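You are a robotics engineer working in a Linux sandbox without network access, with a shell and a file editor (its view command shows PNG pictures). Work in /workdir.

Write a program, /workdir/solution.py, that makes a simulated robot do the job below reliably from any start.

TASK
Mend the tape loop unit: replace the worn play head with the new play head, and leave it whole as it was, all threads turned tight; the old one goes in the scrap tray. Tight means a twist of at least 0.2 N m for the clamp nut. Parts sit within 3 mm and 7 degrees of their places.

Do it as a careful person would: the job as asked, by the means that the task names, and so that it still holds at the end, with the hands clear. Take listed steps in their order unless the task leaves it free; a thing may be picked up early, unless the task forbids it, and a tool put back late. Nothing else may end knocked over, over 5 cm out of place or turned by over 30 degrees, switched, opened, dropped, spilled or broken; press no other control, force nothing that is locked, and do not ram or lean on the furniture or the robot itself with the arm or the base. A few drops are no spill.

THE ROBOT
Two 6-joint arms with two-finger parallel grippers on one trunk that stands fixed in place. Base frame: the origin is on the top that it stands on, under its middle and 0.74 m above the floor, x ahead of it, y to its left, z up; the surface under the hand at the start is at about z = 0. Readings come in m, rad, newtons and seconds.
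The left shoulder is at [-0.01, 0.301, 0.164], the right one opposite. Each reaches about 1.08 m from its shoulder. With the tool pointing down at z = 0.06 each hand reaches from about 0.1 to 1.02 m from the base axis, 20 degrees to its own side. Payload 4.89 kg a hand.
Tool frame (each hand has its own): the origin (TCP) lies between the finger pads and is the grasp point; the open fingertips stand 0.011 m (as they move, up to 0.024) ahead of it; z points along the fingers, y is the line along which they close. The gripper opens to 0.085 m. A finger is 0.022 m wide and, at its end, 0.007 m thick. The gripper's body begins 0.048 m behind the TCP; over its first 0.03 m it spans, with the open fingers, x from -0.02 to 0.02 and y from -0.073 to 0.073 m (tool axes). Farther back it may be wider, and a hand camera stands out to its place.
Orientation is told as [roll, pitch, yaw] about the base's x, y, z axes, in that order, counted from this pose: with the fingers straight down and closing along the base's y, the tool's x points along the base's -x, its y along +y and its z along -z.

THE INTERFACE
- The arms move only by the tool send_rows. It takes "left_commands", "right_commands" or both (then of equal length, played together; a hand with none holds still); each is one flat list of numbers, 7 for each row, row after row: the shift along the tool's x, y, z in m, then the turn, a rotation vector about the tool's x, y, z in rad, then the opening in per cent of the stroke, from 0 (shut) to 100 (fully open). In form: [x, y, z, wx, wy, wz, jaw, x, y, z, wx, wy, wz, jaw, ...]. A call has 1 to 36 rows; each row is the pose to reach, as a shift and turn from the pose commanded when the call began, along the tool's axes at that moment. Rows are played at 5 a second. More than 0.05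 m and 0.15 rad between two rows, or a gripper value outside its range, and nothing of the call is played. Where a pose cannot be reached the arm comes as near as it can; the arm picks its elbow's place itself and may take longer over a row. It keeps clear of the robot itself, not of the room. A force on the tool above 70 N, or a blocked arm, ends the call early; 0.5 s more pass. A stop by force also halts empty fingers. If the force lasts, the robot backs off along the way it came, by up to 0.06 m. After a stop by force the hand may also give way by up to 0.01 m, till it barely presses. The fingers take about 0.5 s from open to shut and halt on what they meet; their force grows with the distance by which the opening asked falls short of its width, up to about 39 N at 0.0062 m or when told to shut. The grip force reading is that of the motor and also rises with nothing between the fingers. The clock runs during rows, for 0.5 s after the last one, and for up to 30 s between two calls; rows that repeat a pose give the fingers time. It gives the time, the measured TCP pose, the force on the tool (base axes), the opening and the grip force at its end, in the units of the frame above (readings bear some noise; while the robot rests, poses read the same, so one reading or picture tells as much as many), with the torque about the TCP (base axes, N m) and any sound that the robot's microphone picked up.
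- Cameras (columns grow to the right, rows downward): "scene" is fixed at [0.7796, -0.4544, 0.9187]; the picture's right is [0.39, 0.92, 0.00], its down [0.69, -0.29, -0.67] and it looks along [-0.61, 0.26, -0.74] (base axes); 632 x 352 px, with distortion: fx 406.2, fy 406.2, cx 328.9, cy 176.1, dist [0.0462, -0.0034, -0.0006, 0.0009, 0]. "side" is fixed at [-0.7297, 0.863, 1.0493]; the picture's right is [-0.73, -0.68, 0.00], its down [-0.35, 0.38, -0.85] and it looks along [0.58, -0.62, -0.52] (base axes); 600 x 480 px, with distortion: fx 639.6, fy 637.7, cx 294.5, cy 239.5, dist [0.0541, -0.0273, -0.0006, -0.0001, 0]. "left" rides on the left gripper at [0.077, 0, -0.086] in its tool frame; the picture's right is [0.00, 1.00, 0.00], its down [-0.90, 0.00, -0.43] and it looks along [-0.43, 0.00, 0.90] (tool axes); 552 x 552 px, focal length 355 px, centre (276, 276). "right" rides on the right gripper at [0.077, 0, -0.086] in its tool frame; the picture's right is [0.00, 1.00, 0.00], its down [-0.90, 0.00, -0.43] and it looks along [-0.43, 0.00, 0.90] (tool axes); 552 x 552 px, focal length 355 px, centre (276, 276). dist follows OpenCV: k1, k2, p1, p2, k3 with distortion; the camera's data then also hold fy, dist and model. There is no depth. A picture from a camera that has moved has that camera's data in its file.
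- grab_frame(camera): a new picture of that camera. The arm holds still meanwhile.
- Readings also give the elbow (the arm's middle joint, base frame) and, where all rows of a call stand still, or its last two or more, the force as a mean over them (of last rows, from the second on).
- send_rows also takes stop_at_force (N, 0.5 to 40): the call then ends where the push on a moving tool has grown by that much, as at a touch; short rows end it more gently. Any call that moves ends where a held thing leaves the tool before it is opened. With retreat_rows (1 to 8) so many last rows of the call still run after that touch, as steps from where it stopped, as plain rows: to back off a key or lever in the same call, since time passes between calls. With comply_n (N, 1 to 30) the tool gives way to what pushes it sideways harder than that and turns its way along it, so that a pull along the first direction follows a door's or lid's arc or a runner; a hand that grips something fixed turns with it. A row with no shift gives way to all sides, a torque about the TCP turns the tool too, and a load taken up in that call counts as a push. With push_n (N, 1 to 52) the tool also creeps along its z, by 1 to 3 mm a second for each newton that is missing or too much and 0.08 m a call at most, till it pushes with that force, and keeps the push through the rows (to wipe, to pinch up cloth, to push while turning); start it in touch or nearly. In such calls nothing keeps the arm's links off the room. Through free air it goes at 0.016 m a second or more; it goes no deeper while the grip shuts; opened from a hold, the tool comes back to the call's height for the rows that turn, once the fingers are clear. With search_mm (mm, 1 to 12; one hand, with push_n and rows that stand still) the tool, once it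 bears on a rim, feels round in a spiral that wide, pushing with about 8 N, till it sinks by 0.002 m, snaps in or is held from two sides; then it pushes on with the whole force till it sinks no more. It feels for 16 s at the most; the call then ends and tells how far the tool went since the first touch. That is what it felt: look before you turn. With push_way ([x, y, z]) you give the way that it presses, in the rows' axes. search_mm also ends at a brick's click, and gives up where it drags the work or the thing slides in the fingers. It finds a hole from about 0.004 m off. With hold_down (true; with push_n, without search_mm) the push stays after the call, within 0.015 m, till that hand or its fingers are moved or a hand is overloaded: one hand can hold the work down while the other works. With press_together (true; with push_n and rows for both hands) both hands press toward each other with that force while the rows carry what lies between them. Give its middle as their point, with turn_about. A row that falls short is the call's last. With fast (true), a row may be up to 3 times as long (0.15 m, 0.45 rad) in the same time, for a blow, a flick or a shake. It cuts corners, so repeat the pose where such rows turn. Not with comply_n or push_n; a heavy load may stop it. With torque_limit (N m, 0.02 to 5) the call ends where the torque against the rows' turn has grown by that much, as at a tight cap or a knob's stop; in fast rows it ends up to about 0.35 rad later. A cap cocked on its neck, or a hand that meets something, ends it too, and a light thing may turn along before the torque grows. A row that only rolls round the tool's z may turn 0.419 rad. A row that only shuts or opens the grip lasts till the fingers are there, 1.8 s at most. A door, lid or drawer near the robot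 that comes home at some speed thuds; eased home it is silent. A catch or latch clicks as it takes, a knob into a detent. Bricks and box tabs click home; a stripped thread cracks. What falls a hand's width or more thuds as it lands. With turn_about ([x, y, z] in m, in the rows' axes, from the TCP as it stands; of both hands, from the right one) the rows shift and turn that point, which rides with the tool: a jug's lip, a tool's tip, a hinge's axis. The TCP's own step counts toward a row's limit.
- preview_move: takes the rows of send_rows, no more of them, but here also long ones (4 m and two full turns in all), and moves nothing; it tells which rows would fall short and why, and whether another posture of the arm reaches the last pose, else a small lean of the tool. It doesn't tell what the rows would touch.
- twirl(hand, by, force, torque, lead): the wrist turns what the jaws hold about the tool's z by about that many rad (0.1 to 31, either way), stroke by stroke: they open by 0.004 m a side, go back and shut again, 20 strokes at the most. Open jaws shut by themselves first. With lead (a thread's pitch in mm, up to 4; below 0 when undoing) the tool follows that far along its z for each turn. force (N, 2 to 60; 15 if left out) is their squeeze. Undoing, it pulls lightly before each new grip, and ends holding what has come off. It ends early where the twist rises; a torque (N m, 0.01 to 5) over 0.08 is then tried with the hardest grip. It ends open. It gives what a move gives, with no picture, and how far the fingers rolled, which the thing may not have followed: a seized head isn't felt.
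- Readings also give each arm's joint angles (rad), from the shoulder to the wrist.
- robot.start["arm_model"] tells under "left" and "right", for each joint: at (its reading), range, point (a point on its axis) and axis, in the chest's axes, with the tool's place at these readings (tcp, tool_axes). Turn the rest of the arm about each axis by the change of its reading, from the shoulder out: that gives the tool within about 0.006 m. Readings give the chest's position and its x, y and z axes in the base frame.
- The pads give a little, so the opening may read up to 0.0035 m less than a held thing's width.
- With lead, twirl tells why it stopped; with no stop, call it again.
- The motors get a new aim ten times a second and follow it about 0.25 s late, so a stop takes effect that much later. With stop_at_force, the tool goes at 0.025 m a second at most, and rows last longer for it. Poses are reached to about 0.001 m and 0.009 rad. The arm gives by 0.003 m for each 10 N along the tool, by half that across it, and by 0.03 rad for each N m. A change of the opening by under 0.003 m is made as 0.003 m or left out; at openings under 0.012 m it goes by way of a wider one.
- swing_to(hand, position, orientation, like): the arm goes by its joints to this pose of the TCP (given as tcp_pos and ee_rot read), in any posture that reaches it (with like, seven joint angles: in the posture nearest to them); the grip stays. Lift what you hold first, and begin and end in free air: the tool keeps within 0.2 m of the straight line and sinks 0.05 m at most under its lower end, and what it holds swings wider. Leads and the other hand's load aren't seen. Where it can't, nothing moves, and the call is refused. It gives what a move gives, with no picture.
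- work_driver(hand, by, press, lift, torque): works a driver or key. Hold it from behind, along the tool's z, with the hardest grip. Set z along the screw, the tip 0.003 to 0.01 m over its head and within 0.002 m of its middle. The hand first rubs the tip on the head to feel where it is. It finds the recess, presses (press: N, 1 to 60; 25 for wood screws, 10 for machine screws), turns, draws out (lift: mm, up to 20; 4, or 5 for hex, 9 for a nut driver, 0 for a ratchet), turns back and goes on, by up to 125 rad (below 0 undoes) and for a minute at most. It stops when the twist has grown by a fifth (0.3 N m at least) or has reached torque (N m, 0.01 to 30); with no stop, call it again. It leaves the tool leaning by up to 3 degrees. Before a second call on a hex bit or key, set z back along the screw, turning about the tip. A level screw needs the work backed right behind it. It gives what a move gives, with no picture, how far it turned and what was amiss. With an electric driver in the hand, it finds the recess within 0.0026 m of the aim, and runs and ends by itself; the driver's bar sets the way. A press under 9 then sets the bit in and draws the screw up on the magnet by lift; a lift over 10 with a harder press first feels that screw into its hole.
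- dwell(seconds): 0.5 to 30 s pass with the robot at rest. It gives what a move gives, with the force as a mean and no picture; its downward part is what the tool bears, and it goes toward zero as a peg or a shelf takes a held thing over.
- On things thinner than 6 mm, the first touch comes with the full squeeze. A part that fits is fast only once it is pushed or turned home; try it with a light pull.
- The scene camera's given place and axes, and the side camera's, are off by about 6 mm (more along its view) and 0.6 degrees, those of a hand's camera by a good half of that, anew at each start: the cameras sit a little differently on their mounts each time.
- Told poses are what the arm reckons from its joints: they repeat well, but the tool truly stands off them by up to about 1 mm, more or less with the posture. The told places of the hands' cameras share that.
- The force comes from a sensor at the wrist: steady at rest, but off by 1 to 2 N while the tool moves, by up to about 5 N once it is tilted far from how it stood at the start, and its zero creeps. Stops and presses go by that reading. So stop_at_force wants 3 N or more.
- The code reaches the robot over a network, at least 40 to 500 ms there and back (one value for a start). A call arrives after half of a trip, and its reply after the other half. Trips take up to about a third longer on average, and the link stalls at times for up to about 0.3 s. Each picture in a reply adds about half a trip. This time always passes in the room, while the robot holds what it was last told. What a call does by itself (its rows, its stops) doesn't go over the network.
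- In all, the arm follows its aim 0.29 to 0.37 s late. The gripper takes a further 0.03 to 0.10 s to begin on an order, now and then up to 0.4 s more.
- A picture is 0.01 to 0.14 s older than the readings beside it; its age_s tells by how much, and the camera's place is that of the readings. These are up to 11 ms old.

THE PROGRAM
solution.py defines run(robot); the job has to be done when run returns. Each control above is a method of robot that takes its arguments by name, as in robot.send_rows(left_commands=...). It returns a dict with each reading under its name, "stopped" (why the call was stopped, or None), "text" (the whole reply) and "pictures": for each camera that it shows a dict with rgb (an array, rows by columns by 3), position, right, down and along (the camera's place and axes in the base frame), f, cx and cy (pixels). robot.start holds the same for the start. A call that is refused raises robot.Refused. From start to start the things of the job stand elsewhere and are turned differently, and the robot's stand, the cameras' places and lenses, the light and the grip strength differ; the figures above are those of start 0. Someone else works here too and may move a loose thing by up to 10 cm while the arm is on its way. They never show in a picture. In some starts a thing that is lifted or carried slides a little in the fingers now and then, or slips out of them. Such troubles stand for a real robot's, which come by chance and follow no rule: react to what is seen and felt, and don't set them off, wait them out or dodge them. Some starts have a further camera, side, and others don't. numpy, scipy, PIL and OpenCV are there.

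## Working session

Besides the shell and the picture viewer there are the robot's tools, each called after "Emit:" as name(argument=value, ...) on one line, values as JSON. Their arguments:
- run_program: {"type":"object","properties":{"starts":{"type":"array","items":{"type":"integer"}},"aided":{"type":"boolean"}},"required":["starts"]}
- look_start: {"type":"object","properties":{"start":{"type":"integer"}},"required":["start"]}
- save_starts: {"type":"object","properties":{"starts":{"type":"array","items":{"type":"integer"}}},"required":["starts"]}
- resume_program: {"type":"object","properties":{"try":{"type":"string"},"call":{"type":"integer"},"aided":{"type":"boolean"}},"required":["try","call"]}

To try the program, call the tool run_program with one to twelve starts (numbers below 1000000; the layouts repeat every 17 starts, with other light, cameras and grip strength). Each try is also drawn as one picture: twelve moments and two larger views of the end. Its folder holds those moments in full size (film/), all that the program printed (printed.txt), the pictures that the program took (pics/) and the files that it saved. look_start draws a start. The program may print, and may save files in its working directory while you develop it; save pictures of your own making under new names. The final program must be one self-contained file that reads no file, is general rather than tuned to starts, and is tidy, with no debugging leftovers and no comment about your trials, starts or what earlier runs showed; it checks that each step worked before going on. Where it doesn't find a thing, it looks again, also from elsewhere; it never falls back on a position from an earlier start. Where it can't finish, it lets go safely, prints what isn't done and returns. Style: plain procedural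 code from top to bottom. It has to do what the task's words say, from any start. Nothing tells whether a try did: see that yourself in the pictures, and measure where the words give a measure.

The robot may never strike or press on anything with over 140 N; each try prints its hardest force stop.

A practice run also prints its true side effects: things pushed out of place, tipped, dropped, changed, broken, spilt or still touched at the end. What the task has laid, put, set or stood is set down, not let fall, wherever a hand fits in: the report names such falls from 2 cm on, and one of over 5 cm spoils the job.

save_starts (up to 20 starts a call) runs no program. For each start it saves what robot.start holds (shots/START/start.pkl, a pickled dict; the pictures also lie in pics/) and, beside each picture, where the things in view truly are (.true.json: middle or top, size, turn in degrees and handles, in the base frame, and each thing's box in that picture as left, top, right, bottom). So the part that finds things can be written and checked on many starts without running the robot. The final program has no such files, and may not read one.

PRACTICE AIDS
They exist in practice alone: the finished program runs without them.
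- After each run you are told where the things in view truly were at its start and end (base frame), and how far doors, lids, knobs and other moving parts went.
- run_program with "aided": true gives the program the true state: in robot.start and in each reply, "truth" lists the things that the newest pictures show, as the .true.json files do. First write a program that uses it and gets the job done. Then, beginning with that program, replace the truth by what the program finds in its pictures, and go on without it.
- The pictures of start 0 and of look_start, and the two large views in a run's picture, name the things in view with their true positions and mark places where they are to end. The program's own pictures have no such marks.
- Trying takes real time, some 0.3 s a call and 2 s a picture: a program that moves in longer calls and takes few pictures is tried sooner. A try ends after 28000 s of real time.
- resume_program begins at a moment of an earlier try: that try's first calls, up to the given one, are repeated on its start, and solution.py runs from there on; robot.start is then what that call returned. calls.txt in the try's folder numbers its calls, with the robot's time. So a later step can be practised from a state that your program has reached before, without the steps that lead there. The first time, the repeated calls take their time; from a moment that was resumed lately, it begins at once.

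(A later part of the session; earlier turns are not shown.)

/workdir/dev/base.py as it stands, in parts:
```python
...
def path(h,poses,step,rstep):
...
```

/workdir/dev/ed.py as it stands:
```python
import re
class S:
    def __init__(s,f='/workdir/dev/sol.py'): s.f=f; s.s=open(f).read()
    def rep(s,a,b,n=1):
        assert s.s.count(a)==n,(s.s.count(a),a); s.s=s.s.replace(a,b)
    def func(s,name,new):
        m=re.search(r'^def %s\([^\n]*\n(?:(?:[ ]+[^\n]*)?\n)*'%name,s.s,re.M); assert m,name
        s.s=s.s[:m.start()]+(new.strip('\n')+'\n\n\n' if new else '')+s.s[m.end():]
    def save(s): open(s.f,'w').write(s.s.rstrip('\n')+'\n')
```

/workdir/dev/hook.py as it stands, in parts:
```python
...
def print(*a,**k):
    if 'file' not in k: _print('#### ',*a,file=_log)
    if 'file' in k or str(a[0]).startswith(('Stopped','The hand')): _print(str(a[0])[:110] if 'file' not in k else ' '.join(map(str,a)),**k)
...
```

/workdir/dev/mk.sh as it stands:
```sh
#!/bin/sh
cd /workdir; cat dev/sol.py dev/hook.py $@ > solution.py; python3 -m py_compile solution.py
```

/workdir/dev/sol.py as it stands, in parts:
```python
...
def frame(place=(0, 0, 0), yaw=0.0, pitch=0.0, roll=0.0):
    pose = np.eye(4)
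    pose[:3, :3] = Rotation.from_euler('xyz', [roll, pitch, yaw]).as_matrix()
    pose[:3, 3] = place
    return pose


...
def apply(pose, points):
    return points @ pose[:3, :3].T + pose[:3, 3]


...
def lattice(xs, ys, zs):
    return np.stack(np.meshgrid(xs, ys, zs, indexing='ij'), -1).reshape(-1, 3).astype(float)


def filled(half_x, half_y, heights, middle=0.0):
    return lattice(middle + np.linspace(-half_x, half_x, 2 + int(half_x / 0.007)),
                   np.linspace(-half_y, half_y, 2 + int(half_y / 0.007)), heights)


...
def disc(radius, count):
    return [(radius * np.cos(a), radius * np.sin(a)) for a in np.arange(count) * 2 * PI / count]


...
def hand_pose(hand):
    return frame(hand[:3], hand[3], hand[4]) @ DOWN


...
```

```bash
cd /workdir; cat > dev/t29.py <<'EOF'
import sys; sys.path.insert(0,'dev')
from sol import *
cover=frame([0.486,0.475,0],np.radians(-45))
P=apply(cover,lattice(np.linspace(-.0985,.0985,60),np.linspace(-.026,.026,14),[0.065]))
for h in ([.3874,.3801,.041,.79,.87],[.3844,.3823,.0385,1.13,.87],[.3899,.3768,.0372,.44,.86]):
    L=apply(np.linalg.inv(hand_pose(h)),P)
    print(h)
    for z0 in np.arange(-0.04,-0.2,-0.01):
        m=(L[:,2]<z0)&(L[:,2]>z0-.01)
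        if m.any():
            r=np.hypot(L[m,0],L[m,1]); i=r.argmin(); print('  z %.3f r %.3f'%(z0,r[i]),L[m][i].round(3))
EOF
python3 dev/t29.py; sed -n 186,206p runs/039_start8/log.txt | cut -c1-250
```

```text
[0.3874, 0.3801, 0.041, 0.79, 0.87]
  z -0.090 r 0.076 [-0.053 -0.055 -0.1  ]
  z -0.100 r 0.053 [-0.053 -0.001 -0.1  ]
  z -0.110 r 0.063 [-0.063 -0.002 -0.112]
  z -0.120 r 0.071 [-0.071 -0.002 -0.122]
  z -0.130 r 0.079 [-0.079 -0.002 -0.131]
  z -0.140 r 0.089 [-0.087  0.022 -0.14 ]
[0.3844, 0.3823, 0.0385, 1.13, 0.87]
  z -0.070 r 0.107 [-0.033 -0.102 -0.08 ]
  z -0.080 r 0.076 [-0.041 -0.064 -0.09 ]
  z -0.090 r 0.057 [-0.049 -0.029 -0.099]
  z -0.100 r 0.055 [-0.053 -0.014 -0.104]
  z -0.110 r 0.058 [-0.058 -0.002 -0.11 ]
  z -0.120 r 0.067 [-0.067 -0.    -0.12 ]
  z -0.130 r 0.076 [-0.076  0.002 -0.131]
  z -0.140 r 0.084 [-0.084  0.001 -0.14 ]
  z -0.150 r 0.093 [-0.092  0.003 -0.151]
[0.3899, 0.3768, 0.0372, 0.44, 0.86]
  z -0.070 r 0.108 [-0.032  0.104 -0.08 ]
  z -0.080 r 0.077 [-0.041  0.066 -0.09 ]
  z -0.090 r 0.058 [-0.049  0.031 -0.099]
  z -0.100 r 0.055 [-0.053  0.012 -0.104]
  z -0.110 r 0.059 [-0.059  0.001 -0.111]
  z -0.120 r 0.067 [-0.067  0.002 -0.12 ]
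  z -0.130 r 0.076 [-0.076 -0.    -0.13 ]
  z -0.140 r 0.084 [-0.084 -0.002 -0.141]
  z -0.150 r 0.093 [-0.093 -0.001 -0.15 ]
747 t1353 set_opening<grasp<take 1  [374.5, 382.3, 26.3] [0.87, 2.01] F [0.9, 2.8, 1.6] T -0.12 w 24.8  
748 t1355 set_opening<take<approach 1  [374.4, 382.3, 26.3] [0.87, 2.01] F [0.6, 2.7, 1.3] T -0.15 w 24.8 IH [2.0, 0.0, 1.0] y0 t179 
749 t1356 move<rise<take 3  [374.0, 382.9, 40.9] [0.87, 2.01] F [0.5, 3.0, 0.8] T -0.16 w 24.8 IH [1.0, -0.0, 1.0] y0 t179 
750 preview:  row 22, 23, 24, 25, 26, 27, 28 (row 22: the arm would meet the robot's b
751 preview:  row 23, 24, 25, 26, 27, 28, 29 (row 23: the arm would meet the robot's b
752 preview:  row 23, 24, 25, 26, 27 (row 23: the arm would meet the robot's body; sho
754 t1368 travel<bring_over<lay_down 36  [503.4, 379.3, 167.5] [-0.33, -0.14] F [-0.8, 0.3, -0.7] T 0.01 w 24.8 IH [1.0, -0.0, 1.0] y0 t111 
755 t1375 travel<bring_over<lay_down 32  [635.5, 294.3, 42.3] [-0.66, -0.79] F [-1.4, 2.1, 10.2] T 0.03 w 24.8 IH [1.0, 0.0, 1.0] y0 t92 
756 t1377 move<line_up<lower_onto 2  [635.3, 293.9, 44.3] [-0.68, -0.79] F [-0.7, 2.4, 16.4] T -0.03 w 24.8 IH [1.0, -0.0, 1.0] y0 t91 
757 t1378 move<lower_onto<lay_down 16 {'stop_at_force': 4} [635.5, 293.7, 43.1] [-0.66, -0.79] F [-1.1, 0.6, 4.1] T 0.13 w 24.8 IH [1.0, -0.0, 1.0] y0 t91 stopped in row 3 (left hand): the force on the tool changed by as much as was asked; the comman
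   !!MOVED head cover [0.486, 0.475, 0.033] -45.0 0 -> [0.481, 0.478, 0.033] -45.0 0
758 t1379 move<rise<lay_down 1  [635.2, 293.9, 42.4] [-0.67, -0.79] F [0.1, 1.6, 0.0] T -0.07 w 24.8 IH [1.0, -0.0, 1.0] y0 t91 
760 t1388 travel<bring_over<lay_down 36  [642.3, 288.0, 228.6] [-0.68, 1.0] F [-1.7, -1.4, 0.0] T -0.02 w 24.8 IH [1.0, -0.0, 1.0] y0 t90 
761 t1393 travel<bring_over<lay_down 23  [648.9, 281.5, 38.3] [-0.7, 2.35] F [-1.3, -0.8, -0.2] T -0.14 w 24.8 IH [1.0, 0.0, 1.0] y0 t90 
762 t1394 move<line_up<lower_onto 2  [648.9, 281.5, 38.4] [-0.7, 2.35] F [-1.2, -0.8, -0.2] T -0.13 w 24.8 IH [2.0, 0.0, 1.0] y0 t90 
763 t1396 move<lower_onto<lay_down 14 {'stop_at_force': 4} [649.1, 281.5, 25.6] [-0.69, 2.36] F [-1.3, -1.2, 0.3] T -0.15 w 24.8 IH [1.0, 0.0, 1.0] y0 t90 stopped in row 7 (left hand): the force on the tool changed by as much as was asked; the comman
   !!MOVED nut [[0.22, 0.151, 0.088], [0.635, 0.295, 0.013]] -> [0.63, 0.291, 0.012] 90
764 t1398 set_opening<release<lay_down 1  [649.1, 281.5, 25.6] [-0.69, 2.36] F [-1.2, -0.9, -0.2] T -0.13 w 38.7  
765 t1400 move<rise<release 4  [649.1, 281.0, 72.6] [-0.69, 2.36] F [-1.4, -0.8, -0.3] T -0.15 w 38.7  
767 t1405 travel<go_over<approach 16  [623.6, 305.8, 264.1] [0.86, 2.36] F [-0.2, 2.2, 1.0] T -0.11 w 85.1  
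768 t1406 move<line_up<grasp 2  [623.6, 306.7, 264.0] [0.87, 2.35] F [0.1, 2.1, 0.9] T -0.12 w 41.3  
```

View /workdir/start0/pics/000_side.png

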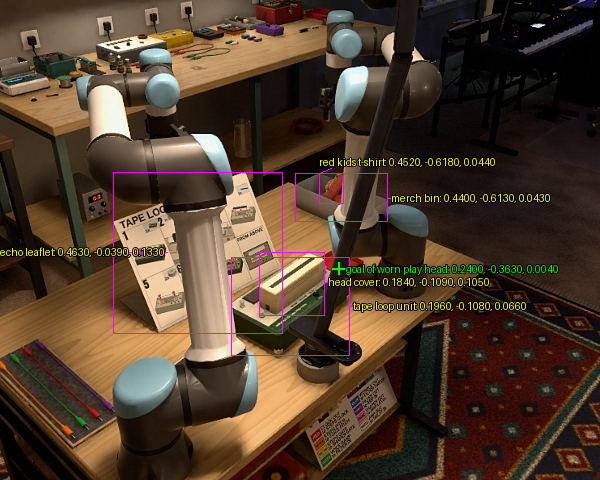

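```bash
cd /workdir; cat > dev/t29.py <<'EOF'
import sys; sys.path.insert(0,'dev')
from sol import *
for c,h in (([0.486,0.475,0],[.6355,.2943,.0423,-.79,-.66]),([0.481,0.478,0],[.6235,.3065,.0297,2.37,.87])):
    cover=frame(c,np.radians(-45))
    P=apply(cover,lattice(np.linspace(-.0985,.0985,100),np.linspace(-.026,.026,27),np.linspace(0.03,0.065,15)))
    L=apply(np.linalg.inv(hand_pose(h)),P)
    print(h)
    for z0 in np.arange(-0.04,-0.2,-0.01):
        m=(L[:,2]<z0)&(L[:,2]>z0-.01)
        if m.any():
            r=np.hypot(L[m,0],L[m,1]); i=r.argmin(); print('  z %.3f r %.3f'%(z0,r[i]),L[m][i].round(3))
EOF
python3 dev/t29.py; ls runs/039_start8/film; ls runs/030_start103/film
```

```text
[0.6355, 0.2943, 0.0423, -0.79, -0.66]
  z -0.070 r 0.110 [ 0.11  -0.001 -0.079]
  z -0.080 r 0.102 [ 0.102 -0.001 -0.089]
  z -0.090 r 0.094 [ 0.094 -0.001 -0.099]
  z -0.100 r 0.093 [ 0.093 -0.001 -0.101]
  z -0.110 r 0.105 [ 0.105 -0.001 -0.11 ]
  z -0.120 r 0.118 [ 0.118 -0.001 -0.12 ]
  z -0.130 r 0.131 [ 0.13   0.009 -0.13 ]
  z -0.140 r 0.145 [ 0.145 -0.001 -0.141]
  z -0.150 r 0.157 [ 0.157 -0.001 -0.151]
  z -0.160 r 0.170 [ 0.17  -0.001 -0.16 ]
  z -0.170 r 0.182 [ 0.182 -0.001 -0.17 ]
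  z -0.180 r 0.195 [ 0.195  0.001 -0.18 ]
  z -0.190 r 0.209 [ 0.209 -0.001 -0.191]
[0.6235, 0.3065, 0.0297, 2.37, 0.87]
  z -0.090 r 0.074 [-0.074 -0.    -0.099]
  z -0.100 r 0.062 [-0.062 -0.    -0.109]
  z -0.110 r 0.053 [-0.053 -0.    -0.117]
  z -0.120 r 0.055 [-0.055 -0.    -0.12 ]
  z -0.130 r 0.064 [-0.064 -0.    -0.131]
  z -0.140 r 0.072 [-0.072  0.001 -0.14 ]
  z -0.150 r 0.081 [-0.081 -0.001 -0.151]
  z -0.160 r 0.090 [-0.09  -0.001 -0.161]
  z -0.170 r 0.098 [-0.098 -0.001 -0.17 ]
  z -0.180 r 0.107 [-0.107 -0.001 -0.181]
  z -0.190 r 0.114 [-0.114 -0.002 -0.19 ]
00_1047s.png
01_1105s.png
02_1164s.png
03_1227s.png
04_1293s.png
05_1368s.png
06_1368s.png
07_1440s.png
08_1517s.png
09_1599s.png
10_1683s.png
11_1686s.png
00_0s.png
01_38s.png
02_74s.png
03_124s.png
04_177s.png
05_260s.png
06_359s.png
07_502s.png
08_654s.png
09_807s.png
10_948s.png
11_1088s.png
```

View /workdir/runs/039_start8/film.png

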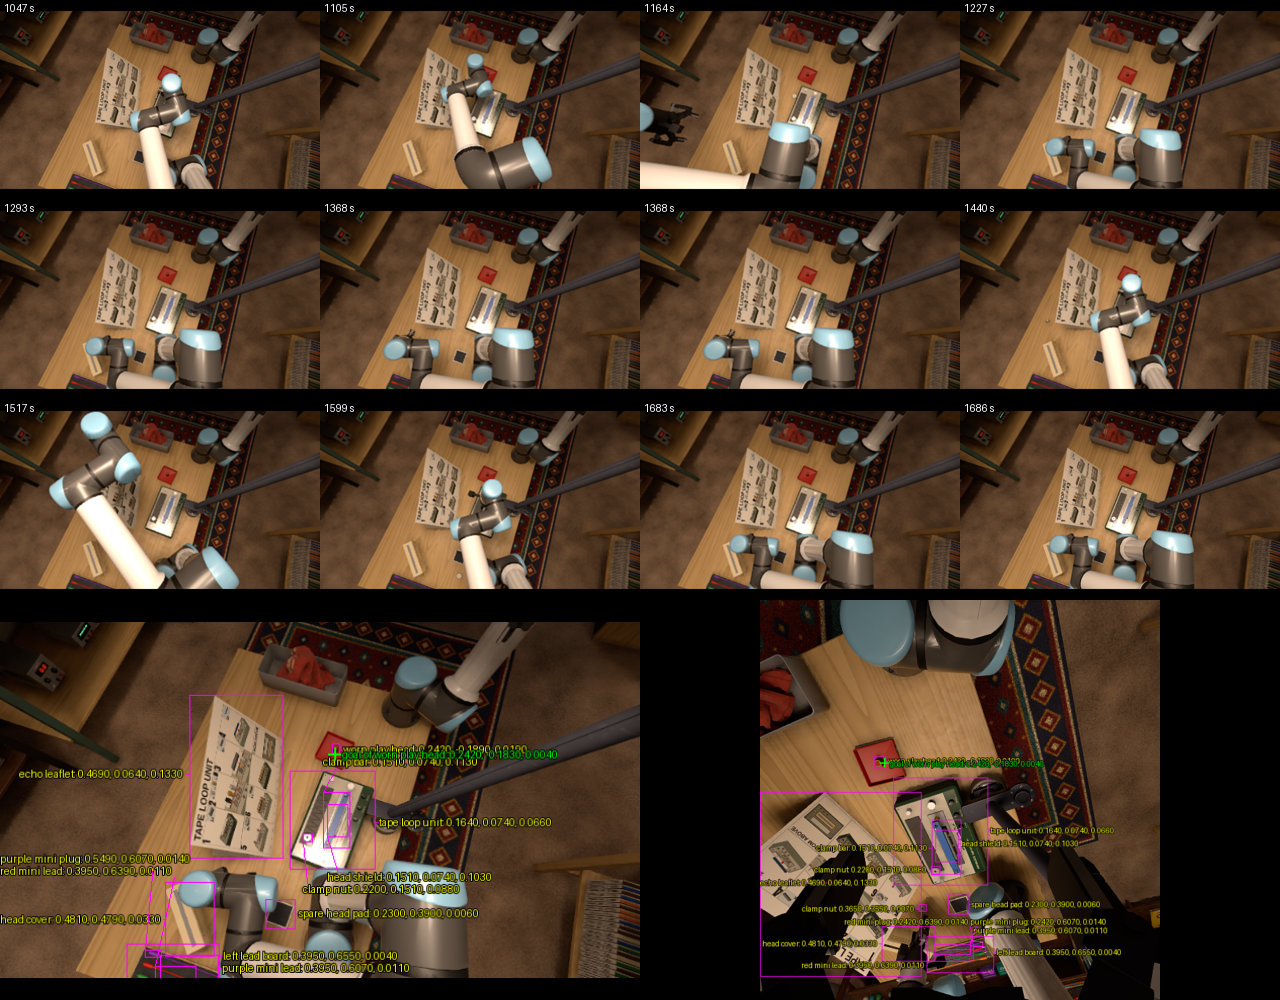

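```bash
cd /workdir; cp dev/sol.py dev/sol_039.py; cat > dev/e35.py <<'EOF'
import sys; sys.path.insert(0,'dev')
from ed import S
s=S()
s.rep("""                      filled(0.022, 0.025, [-0.068], 0.078), filled(0.05, 0.05, [-0.15]),
""","""                      filled(0.022, 0.025, [-0.068, -0.103], 0.078),
                      [(x, y, z) for x, y in disc(0.056, 20) for z in (-0.095, -0.11, -0.125, -0.15, -0.175)],
""")
s.rep("""CAMERA = np.array([0.077, 0, -0.086])
CAMERA_AXIS = np.array([-0.4307, 0, 0.9025])


""","")
s.rep("""STROKE = 0.085
""","""STROKE = 0.085
CAMERA, CAMERA_AXIS = np.array([0.077, 0, -0.086]), np.array([-0.4307, 0, 0.9025])
""")
s.save()
EOF
python3 dev/e35.py; grep -n -A8 "^def view_from" dev/sol.py; sh dev/mk.sh; cat dev/sum.sh; cat dev/rec.sh
```

```text
864:def view_from(target, distance, yaw, lean):
865-    """The pose of the hand at which its camera looks at a point."""
866-    hand = np.array([0, 0, 0, yaw, lean], float)
867-    hand[:3] = target - apply(hand_pose(hand), CAMERA + distance * CAMERA_AXIS)
868-    return hand
869-
870-
871-# ---------------------------------------------------------------- looking round
872-
#!/bin/sh
# sum.sh runnumber
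for d in /workdir/runs/$1_start*; do echo "--- $(basename $d) $(grep '==== END' $d/log.txt | cut -c10-18)"; grep -E "####|MOVED|thud|crack" $d/log.txt | sed -e 's/Trying again, as//' -e 's/, / /g' -e 's/ F \[.*heard/ heard/' | cut -c1-${2:-120} | uniq -c | head -${3:-8}; done
#!/bin/sh
# rec.sh run : one line per recovery event
for d in /workdir/runs/$1_start$2*; do echo "--- $(basename $d) $(grep '==== END' $d/log.txt | cut -c10-18)"; awk '
/DROP/{printf "\n%s %s:", $2 $3, substr($0,index($0,"["))}
/OUTLINE/{q=substr($0,index($0," q ")+3,4); e=index($0,"ERR"); printf " O%s%s", q, e?substr($0,e+3,index(substr($0,e)," tilt")+5):""}
/FIND .* r 0.(0[1-4][0-9]*|13|2|5) /&&on{s=substr($0,index($0," r ")+3); printf " F%s", substr(s,1,index(s,"[")-2)}
/OUTLINE/{on=1} /==== STEP/{on=0}
/drag_clear.*push_n/{printf " DRAG"}
/PROBE/{printf " P:%s", $3}
/release<lay_down/&&on&&/set_opening/{printf " LAY"}
/####/&&!/slipped/{printf " #%s", substr($0,23,42)}
/Traceback/{printf " CRASH"}
END{print ""}' $d/log.txt | sed -e 's/\.0\b//g;s/, / /g;s/ tilt / t/g;s/ q / /g' | cut -c1-${3:-230} | grep -v "^$"; done
```

Emit:
run_program(starts=[213,214,215,216,217,218,219,220,221,222,223,224], aided=true)

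```text
start 213: the program ran to its end; ended at 1031 s after 438 calls; force stops 0; side effects: none; picture: runs/040_start213/film.png
truly, at the start (base frame, m): tape loop unit middle [0.216, 0.002, 0.066], turned -82.0 degrees; new play head middle [0.237, 0.281, 0.027], turned -38.0 degrees; head cover middle [0.204, 0.0, 0.105], turned -82.0 degrees; echo scrap top [0.22, -0.356, 0.004], turned -82.0 degrees; red kids t-shirt middle [0.452, -0.568, 0.044], its own corners (two of the hem, then the upper outer ends) [[0.446, -0.508, 0.01], [0.46, -0.569, 0.006], [0.349, -0.611, 0.005], [0.534, -0.521, 0.005]], the middle of its top edge [0.422, -0.613, 0.009], 16% lying open; merch bin middle [0.44, -0.563, 0.043], turned -90.0 degrees; echo leaflet middle [0.483, -0.114, 0.133], turned -82.0 degrees
truly, at the end (base frame, m): tape loop unit middle [0.216, 0.002, 0.066], turned -82.0 degrees; head cover middle [0.204, 0.0, 0.105], turned -82.0 degrees; worn play head middle [0.219, -0.353, 0.019], turned -172.0 degrees; echo scrap top [0.22, -0.356, 0.004], turned -82.0 degrees; purple mini lead middle [0.395, 0.457, 0.011]; red mini lead middle [0.395, 0.489, 0.011]; purple mini plug middle [0.242, 0.457, 0.014], turned 90.0 degrees; spare head pad middle [0.207, 0.276, 0.006], turned -76.0 degrees

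start 214: the program ran to its end; ended at 926 s after 458 calls; force stops 0; side effects: none; picture: runs/040_start214/film.png
truly, at the start (base frame, m): tape loop unit middle [0.206, 0.087, 0.066], turned -107.0 degrees; new play head middle [0.287, 0.427, 0.009], turned 105.0 degrees; head cover middle [0.194, 0.091, 0.105], turned -107.0 degrees; echo scrap top [0.263, -0.215, 0.004], turned -72.0 degrees; echo leaflet middle [0.506, 0.054, 0.133], turned -92.0 degrees; scrap tray middle [0.263, -0.215, 0.011], turned -72.0 degrees; spare head pad middle [0.22, 0.403, 0.006], turned -86.0 degrees; purple mini lead middle [0.395, 0.607, 0.011]; purple mini plug middle [0.549, 0.607, 0.014], turned -90.0 degrees; red kids t-shirt middle [0.452, -0.418, 0.044], its own corners (two of the hem, then the upper outer ends) [[0.446, -0.358, 0.01], [0.46, -0.419, 0.006], [0.349, -0.461, 0.005], [0.534, -0.371, 0.005]], the middle of its top edge [0.422, -0.463, 0.009], 16% lying open
truly, at the end (base frame, m): tape loop unit middle [0.205, 0.087, 0.066], turned -107.0 degrees; new play head middle [0.183, 0.056, 0.091], turned -107.0 degrees; head cover middle [0.194, 0.091, 0.105], turned -107.0 degrees; worn play head middle [0.261, -0.214, 0.019], turned -72.0 degrees; echo scrap top [0.263, -0.215, 0.004], turned -72.0 degrees; spare head pad middle [0.22, 0.403, 0.006], turned -86.0 degrees

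start 215: the program ran to its end; ended at 901 s after 419 calls; force stops 0; side effects: none; picture: runs/040_start215/film.png
truly, at the start (base frame, m): tape loop unit middle [0.198, 0.034, 0.066], turned -89.0 degrees; new play head middle [0.29, 0.335, 0.011], turned 82.0 degrees; head cover middle [0.186, 0.033, 0.105], turned -89.0 degrees; echo scrap top [0.243, -0.311, 0.004], turned -115.0 degrees; echo leaflet middle [0.493, -0.051, 0.133], turned -107.0 degrees; red kids t-shirt middle [0.452, -0.518, 0.044], its own corners (two of the hem, then the upper outer ends) [[0.446, -0.458, 0.01], [0.46, -0.519, 0.006], [0.349, -0.561, 0.005], [0.534, -0.471, 0.005]], the middle of its top edge [0.422, -0.563, 0.009], 16% lying open; merch bin middle [0.44, -0.513, 0.043], turned -90.0 degrees; scrap tray middle [0.243, -0.311, 0.011], turned -115.0 degrees; purple mini plug middle [0.549, 0.507, 0.014], turned -90.0 degrees
truly, at the end (base frame, m): tape loop unit middle [0.198, 0.034, 0.066], turned -89.0 degrees; new play head middle [0.187, -0.003, 0.091], turned -89.0 degrees; head cover middle [0.186, 0.033, 0.105], turned -89.0 degrees; worn play head middle [0.242, -0.309, 0.019], turned -115.0 degrees; echo scrap top [0.243, -0.311, 0.004], turned -115.0 degrees; spare head pad middle [0.229, 0.337, 0.006], turned -96.0 degrees; purple mini lead middle [0.395, 0.507, 0.011]

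start 216: the program ran to its end; ended at 959 s after 477 calls; force stops 0; side effects: none; picture: runs/040_start216/film.png
truly, at the start (base frame, m): tape loop unit middle [0.225, 0.099, 0.066], turned -94.0 degrees; new play head middle [0.216, 0.437, 0.027], turned 150.0 degrees; head cover middle [0.213, 0.1, 0.105], turned -94.0 degrees; echo scrap top [0.227, -0.185, 0.004], turned -89.0 degrees; purple mini plug middle [0.549, 0.607, 0.014], turned -90.0 degrees; echo leaflet middle [0.517, 0.029, 0.133], turned -98.0 degrees; red mini plug middle [0.549, 0.639, 0.014], turned -90.0 degrees; purple mini lead middle [0.395, 0.607, 0.011]; green mini plug middle [0.549, 0.671, 0.014], turned -90.0 degrees; red mini lead middle [0.395, 0.639, 0.011]; orange mini plug middle [0.549, 0.703, 0.014], turned -90.0 degrees; left lead board middle [0.395, 0.655, 0.004], turned -90.0 degrees; green mini lead middle [0.395, 0.671, 0.011]; orange mini lead middle [0.395, 0.703, 0.011]; spare head pad middle [0.231, 0.417, 0.006], turned -69.0 degrees; purple mini plug middle [0.242, 0.607, 0.014], turned 90.0 degrees
truly, at the end (base frame, m): tape loop unit middle [0.225, 0.099, 0.066], turned -94.0 degrees; head cover middle [0.213, 0.1, 0.105], turned -94.0 degrees; worn play head middle [0.225, -0.186, 0.019], turned -90.0 degrees; echo scrap top [0.227, -0.185, 0.004], turned -89.0 degrees; spare head pad middle [0.231, 0.417, 0.006], turned -69.0 degrees

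start 217: the program ran to its end; ended at 934 s after 453 calls; force stops 0; side effects: none; picture: runs/040_start217/film.png
truly, at the start (base frame, m): tape loop unit middle [0.161, 0.075, 0.066], turned -85.0 degrees; new play head middle [0.2, 0.312, 0.027], turned -49.0 degrees; head cover middle [0.149, 0.074, 0.105], turned -85.0 degrees; echo scrap top [0.235, -0.214, 0.004], turned -69.0 degrees; echo leaflet middle [0.464, 0.12, 0.133], turned -99.0 degrees; purple mini plug middle [0.549, 0.557, 0.014], turned -90.0 degrees; red mini plug middle [0.549, 0.589, 0.014], turned -90.0 degrees; green mini plug middle [0.549, 0.621, 0.014], turned -90.0 degrees; purple mini lead middle [0.395, 0.557, 0.011]; red mini lead middle [0.395, 0.589, 0.011]; orange mini plug middle [0.549, 0.653, 0.014], turned -90.0 degrees
truly, at the end (base frame, m): tape loop unit middle [0.161, 0.075, 0.066], turned -85.0 degrees; new play head middle [0.152, 0.037, 0.091], turned -86.0 degrees; head cover middle [0.149, 0.074, 0.105], turned -85.0 degrees; worn play head middle [0.232, -0.215, 0.019], turned -69.0 degrees; echo scrap top [0.235, -0.214, 0.004], turned -70.0 degrees; echo leaflet middle [0.464, 0.12, 0.133], turned -99.0 degrees; spare head pad middle [0.23, 0.34, 0.006], turned -90.0 degrees

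start 218: the program ran to its end; ended at 846 s after 432 calls; force stops 0; side effects: none; picture: runs/040_start218/film.png
truly, at the start (base frame, m): tape loop unit middle [0.184, 0.076, 0.066], turned -103.0 degrees; new play head middle [0.244, 0.344, 0.015], turned -164.0 degrees; head cover middle [0.172, 0.079, 0.105], turned -103.0 degrees; echo scrap top [0.236, -0.191, 0.004], turned -123.0 degrees; echo leaflet middle [0.495, 0.074, 0.133], turned -96.0 degrees; purple mini plug middle [0.549, 0.607, 0.014], turned -90.0 degrees; red mini plug middle [0.549, 0.639, 0.014], turned -90.0 degrees; purple mini lead middle [0.395, 0.607, 0.011]
truly, at the end (base frame, m): tape loop unit middle [0.184, 0.076, 0.066], turned -103.0 degrees; new play head middle [0.165, 0.043, 0.091], turned -103.0 degrees; head cover middle [0.172, 0.079, 0.105], turned -103.0 degrees; worn play head middle [0.233, -0.19, 0.019], turned -122.0 degrees; echo scrap top [0.236, -0.191, 0.004], turned -123.0 degrees; spare head pad middle [0.238, 0.391, 0.006], turned -93.0 degrees; echo leaflet middle [0.495, 0.074, 0.133], turned -96.0 degrees

start 219: the program ran to its end; ended at 798 s after 410 calls; force stops 0; side effects: none; picture: runs/040_start219/film.png
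truly, at the start (base frame, m): tape loop unit middle [0.225, 0.116, 0.066], turned -79.0 degrees; new play head middle [0.261, 0.415, 0.009], turned 97.0 degrees; head cover middle [0.213, 0.113, 0.105], turned -79.0 degrees; echo scrap top [0.264, -0.169, 0.004], turned -92.0 degrees; echo leaflet middle [0.506, 0.101, 0.133], turned -90.0 degrees; purple mini plug middle [0.549, 0.607, 0.014], turned -90.0 degrees; red mini plug middle [0.549, 0.639, 0.014], turned -90.0 degrees; purple mini lead middle [0.395, 0.607, 0.011]; green mini plug middle [0.549, 0.671, 0.014], turned -90.0 degrees; red mini lead middle [0.395, 0.639, 0.011]
truly, at the end (base frame, m): tape loop unit middle [0.225, 0.116, 0.066], turned -79.0 degrees; new play head middle [0.22, 0.078, 0.091], turned -79.0 degrees; head cover middle [0.213, 0.113, 0.105], turned -79.0 degrees; worn play head middle [0.263, -0.168, 0.019], turned -92.0 degrees; echo scrap top [0.264, -0.169, 0.004], turned -92.0 degrees; echo leaflet middle [0.506, 0.101, 0.133], turned -90.0 degrees; spare head pad middle [0.208, 0.389, 0.006], turned -76.0 degrees

start 220: the program ran to its end; ended at 884 s after 415 calls; force stops 0; side effects: none; picture: runs/040_start220/film.png
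truly, at the start (base frame, m): tape loop unit middle [0.214, 0.049, 0.066], turned -90.0 degrees; new play head middle [0.283, 0.32, 0.009], turned 80.0 degrees; head cover middle [0.202, 0.048, 0.105], turned -90.0 degrees; echo scrap top [0.225, -0.268, 0.004], turned -110.0 degrees; echo leaflet middle [0.488, 0.035, 0.133], turned -107.0 degrees; purple mini plug middle [0.549, 0.507, 0.014], turned -90.0 degrees; red mini plug middle [0.549, 0.539, 0.014], turned -90.0 degrees; green mini plug middle [0.549, 0.571, 0.014], turned -90.0 degrees; red kids t-shirt middle [0.452, -0.518, 0.044], its own corners (two of the hem, then the upper outer ends) [[0.446, -0.458, 0.01], [0.46, -0.519, 0.006], [0.349, -0.561, 0.005], [0.534, -0.471, 0.005]], the middle of its top edge [0.422, -0.563, 0.009], 16% lying open; purple mini lead middle [0.395, 0.507, 0.011]; orange mini plug middle [0.549, 0.603, 0.014], turned -90.0 degrees; merch bin middle [0.44, -0.513, 0.043], turned -90.0 degrees; red mini lead middle [0.395, 0.539, 0.011]; scrap tray middle [0.225, -0.268, 0.011], turned -110.0 degrees
truly, at the end (base frame, m): tape loop unit middle [0.214, 0.049, 0.066], turned -90.0 degrees; new play head middle [0.202, 0.012, 0.091], turned -90.0 degrees; head cover middle [0.202, 0.049, 0.105], turned -90.0 degrees; worn play head middle [0.222, -0.267, 0.019], turned -110.0 degrees; echo scrap top [0.225, -0.268, 0.004], turned -110.0 degrees; spare head pad middle [0.224, 0.33, 0.006], turned -99.0 degrees; purple mini lead middle [0.395, 0.507, 0.011]

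start 221: the program ran to its end; ended at 881 s after 425 calls; force stops 0; side effects: none; picture: runs/040_start221/film.png
truly, at the start (base frame, m): tape loop unit middle [0.196, -0.108, 0.066], turned -86.0 degrees; new play head middle [0.16, 0.183, 0.011], turned -86.0 degrees; head cover middle [0.184, -0.109, 0.105], turned -86.0 degrees; echo scrap top [0.24, -0.363, 0.004], turned -89.0 degrees; echo leaflet middle [0.463, -0.039, 0.133], turned -94.0 degrees; red kids t-shirt middle [0.452, -0.618, 0.044], its own corners (two of the hem, then the upper outer ends) [[0.446, -0.558, 0.01], [0.46, -0.619, 0.006], [0.349, -0.661, 0.005], [0.534, -0.571, 0.005]], the middle of its top edge [0.422, -0.663, 0.009], 16% lying open; merch bin middle [0.44, -0.613, 0.043], turned -90.0 degrees; scrap tray middle [0.24, -0.363, 0.011], turned -89.0 degrees
truly, at the end (base frame, m): tape loop unit middle [0.196, -0.108, 0.066], turned -86.0 degrees; new play head middle [0.187, -0.146, 0.091], turned -86.0 degrees; head cover middle [0.184, -0.109, 0.105], turned -86.0 degrees; worn play head middle [0.238, -0.363, 0.019], turned -89.0 degrees; echo scrap top [0.24, -0.363, 0.004], turned -89.0 degrees; purple mini lead middle [0.395, 0.407, 0.011]; red mini lead middle [0.395, 0.439, 0.011]; purple mini plug middle [0.242, 0.407, 0.014], turned 90.0 degrees; green mini lead middle [0.395, 0.471, 0.011]; left lead board middle [0.395, 0.455, 0.004], turned -90.0 degrees; red mini plug middle [0.242, 0.439, 0.014], turned 90.0 degrees; green mini plug middle [0.242, 0.471, 0.014], turned 90.0 degrees; orange mini lead middle [0.395, 0.503, 0.011]

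start 222: the program ran to its end; ended at 1082 s after 530 calls; force stops 0; side effects: none; picture: runs/040_start222/film.png
truly, at the start (base frame, m): tape loop unit middle [0.216, 0.124, 0.066], turned -90.0 degrees; new play head middle [0.219, 0.33, 0.009], turned 7.0 degrees; head cover middle [0.204, 0.124, 0.105], turned -90.0 degrees; echo scrap top [0.205, -0.172, 0.004], turned -63.0 degrees; echo leaflet middle [0.469, 0.101, 0.133], turned -80.0 degrees; purple mini plug middle [0.549, 0.607, 0.014], turned -90.0 degrees; red mini plug middle [0.549, 0.639, 0.014], turned -90.0 degrees; green mini plug middle [0.549, 0.671, 0.014], turned -90.0 degrees; orange mini plug middle [0.549, 0.703, 0.014], turned -90.0 degrees; purple mini lead middle [0.395, 0.607, 0.011]; red mini lead middle [0.395, 0.639, 0.011]; green mini lead middle [0.395, 0.671, 0.011]; left lead board middle [0.395, 0.655, 0.004], turned -90.0 degrees; orange mini lead middle [0.395, 0.703, 0.011]
truly, at the end (base frame, m): tape loop unit middle [0.215, 0.124, 0.066], turned -90.0 degrees; new play head middle [0.203, 0.087, 0.091], turned -90.0 degrees; head cover middle [0.203, 0.124, 0.105], turned -89.0 degrees; worn play head middle [0.203, -0.172, 0.019], turned -153.0 degrees; echo scrap top [0.205, -0.172, 0.004], turned -63.0 degrees; echo leaflet middle [0.469, 0.101, 0.133], turned -80.0 degrees; spare head pad middle [0.216, 0.392, 0.006], turned -86.0 degrees

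start 223: the program ran to its end; ended at 839 s after 416 calls; force stops 0; side effects: none; picture: runs/040_start223/film.png
truly, at the start (base frame, m): tape loop unit middle [0.177, 0.099, 0.066], turned -92.0 degrees; new play head middle [0.196, 0.325, 0.027], turned -113.0 degrees; head cover middle [0.165, 0.099, 0.105], turned -92.0 degrees; echo scrap top [0.158, -0.247, 0.004], turned -104.0 degrees; echo leaflet middle [0.44, -0.031, 0.133], turned -77.0 degrees; purple mini plug middle [0.499, 0.557, 0.014], turned -90.0 degrees; red mini plug middle [0.499, 0.589, 0.014], turned -90.0 degrees; green mini plug middle [0.499, 0.621, 0.014], turned -90.0 degrees; orange mini plug middle [0.499, 0.653, 0.014], turned -90.0 degrees; purple mini lead middle [0.345, 0.557, 0.011]; red mini lead middle [0.345, 0.589, 0.011]
truly, at the end (base frame, m): tape loop unit middle [0.177, 0.099, 0.066], turned -92.0 degrees; head cover middle [0.165, 0.099, 0.105], turned -92.0 degrees; worn play head middle [0.156, -0.247, 0.019], turned -104.0 degrees; echo scrap top [0.158, -0.247, 0.004], turned -104.0 degrees

start 224: the program ran to its end; ended at 563 s after 280 calls; force stops 0; side effects: none; picture: runs/040_start224/film.png
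truly, at the start (base frame, m): tape loop unit middle [0.157, 0.052, 0.066], turned -88.0 degrees; new play head middle [0.236, 0.359, 0.009], turned 158.0 degrees; head cover middle [0.145, 0.052, 0.105], turned -88.0 degrees; echo scrap top [0.217, -0.296, 0.004], turned -84.0 degrees; echo leaflet middle [0.466, -0.059, 0.133], turned -84.0 degrees
truly, at the end (base frame, m): tape loop unit middle [0.157, 0.052, 0.066], turned -88.0 degrees; erase head middle [0.144, 0.088, 0.091], turned -88.0 degrees; record head middle [0.145, 0.052, 0.091], turned -88.0 degrees; new play head middle [0.35, 0.264, 0.015], turned 44.0 degrees; head shield middle [0.212, 0.054, 0.087], turned -88.0 degrees; clamp bar middle [0.577, 0.281, 0.005], turned 45.0 degrees; clamp nut middle [0.151, 0.117, 0.089], turned -122.0 degrees; clamp nut middle [0.214, -0.023, 0.088], turned -97.0 degrees; head cover middle [0.426, 0.384, 0.033], turned -45.0 degrees; worn play head middle [0.147, 0.016, 0.091], turned -88.0 degrees; echo scrap top [0.217, -0.296, 0.004], turned -84.0 degrees; spare head pad middle [0.214, 0.298, 0.006], turned -114.0 degrees; purple mini lead middle [0.395, 0.507, 0.011]
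Stopped, as the hand cannot get at the left nut. Not done: secure the left nut; secure the right nut; secure t
```

```bash
cd /workdir; sh dev/sum.sh 040 130 10
```

```text
--- 040_start213 t 1030.4 
      1 ####   the bar slipped out of the fingers.
--- 040_start214 t 926.1 m
      1 ####   a move ended early: stopped in row 11 (left hand): the held thing left the tool; the commanded pose is now the measured one
      1 ####   the cover slipped out of the fingers.
--- 040_start215 t 900.8 m
--- 040_start216 t 959.2 m
      2 ####   the cover did not snap home.
      1    !!MOVED head cover [0.213 0.098 0.108] -94.0 1 -> [0.213 0.1 0.105] -94.0 0
--- 040_start217 t 934.1 m
--- 040_start218 t 845.9 m
      1    !!MOVED head cover [0.41 0.445 0.033] 0.0 0 -> [0.41 0.431 0.033] 0.0 0
--- 040_start219 t 797.6 m
--- 040_start220 t 883.5 m
--- 040_start221 t 880.4 m
--- 040_start222 t 1081.6 
      1    !!MOVED new play head [0.219 0.33 0.009] 7.0 90 -> [0.217 0.327 0.009] 28.0 90
--- 040_start223 t 839.4 m
--- 040_start224 t 563.2 m
      1 ####   the left nut slipped out of the fingers.
      1 ####  Stopped as the hand cannot get at the left nut. Not done: secure the left nut; secure the right nut; secure the bar; secure 
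```

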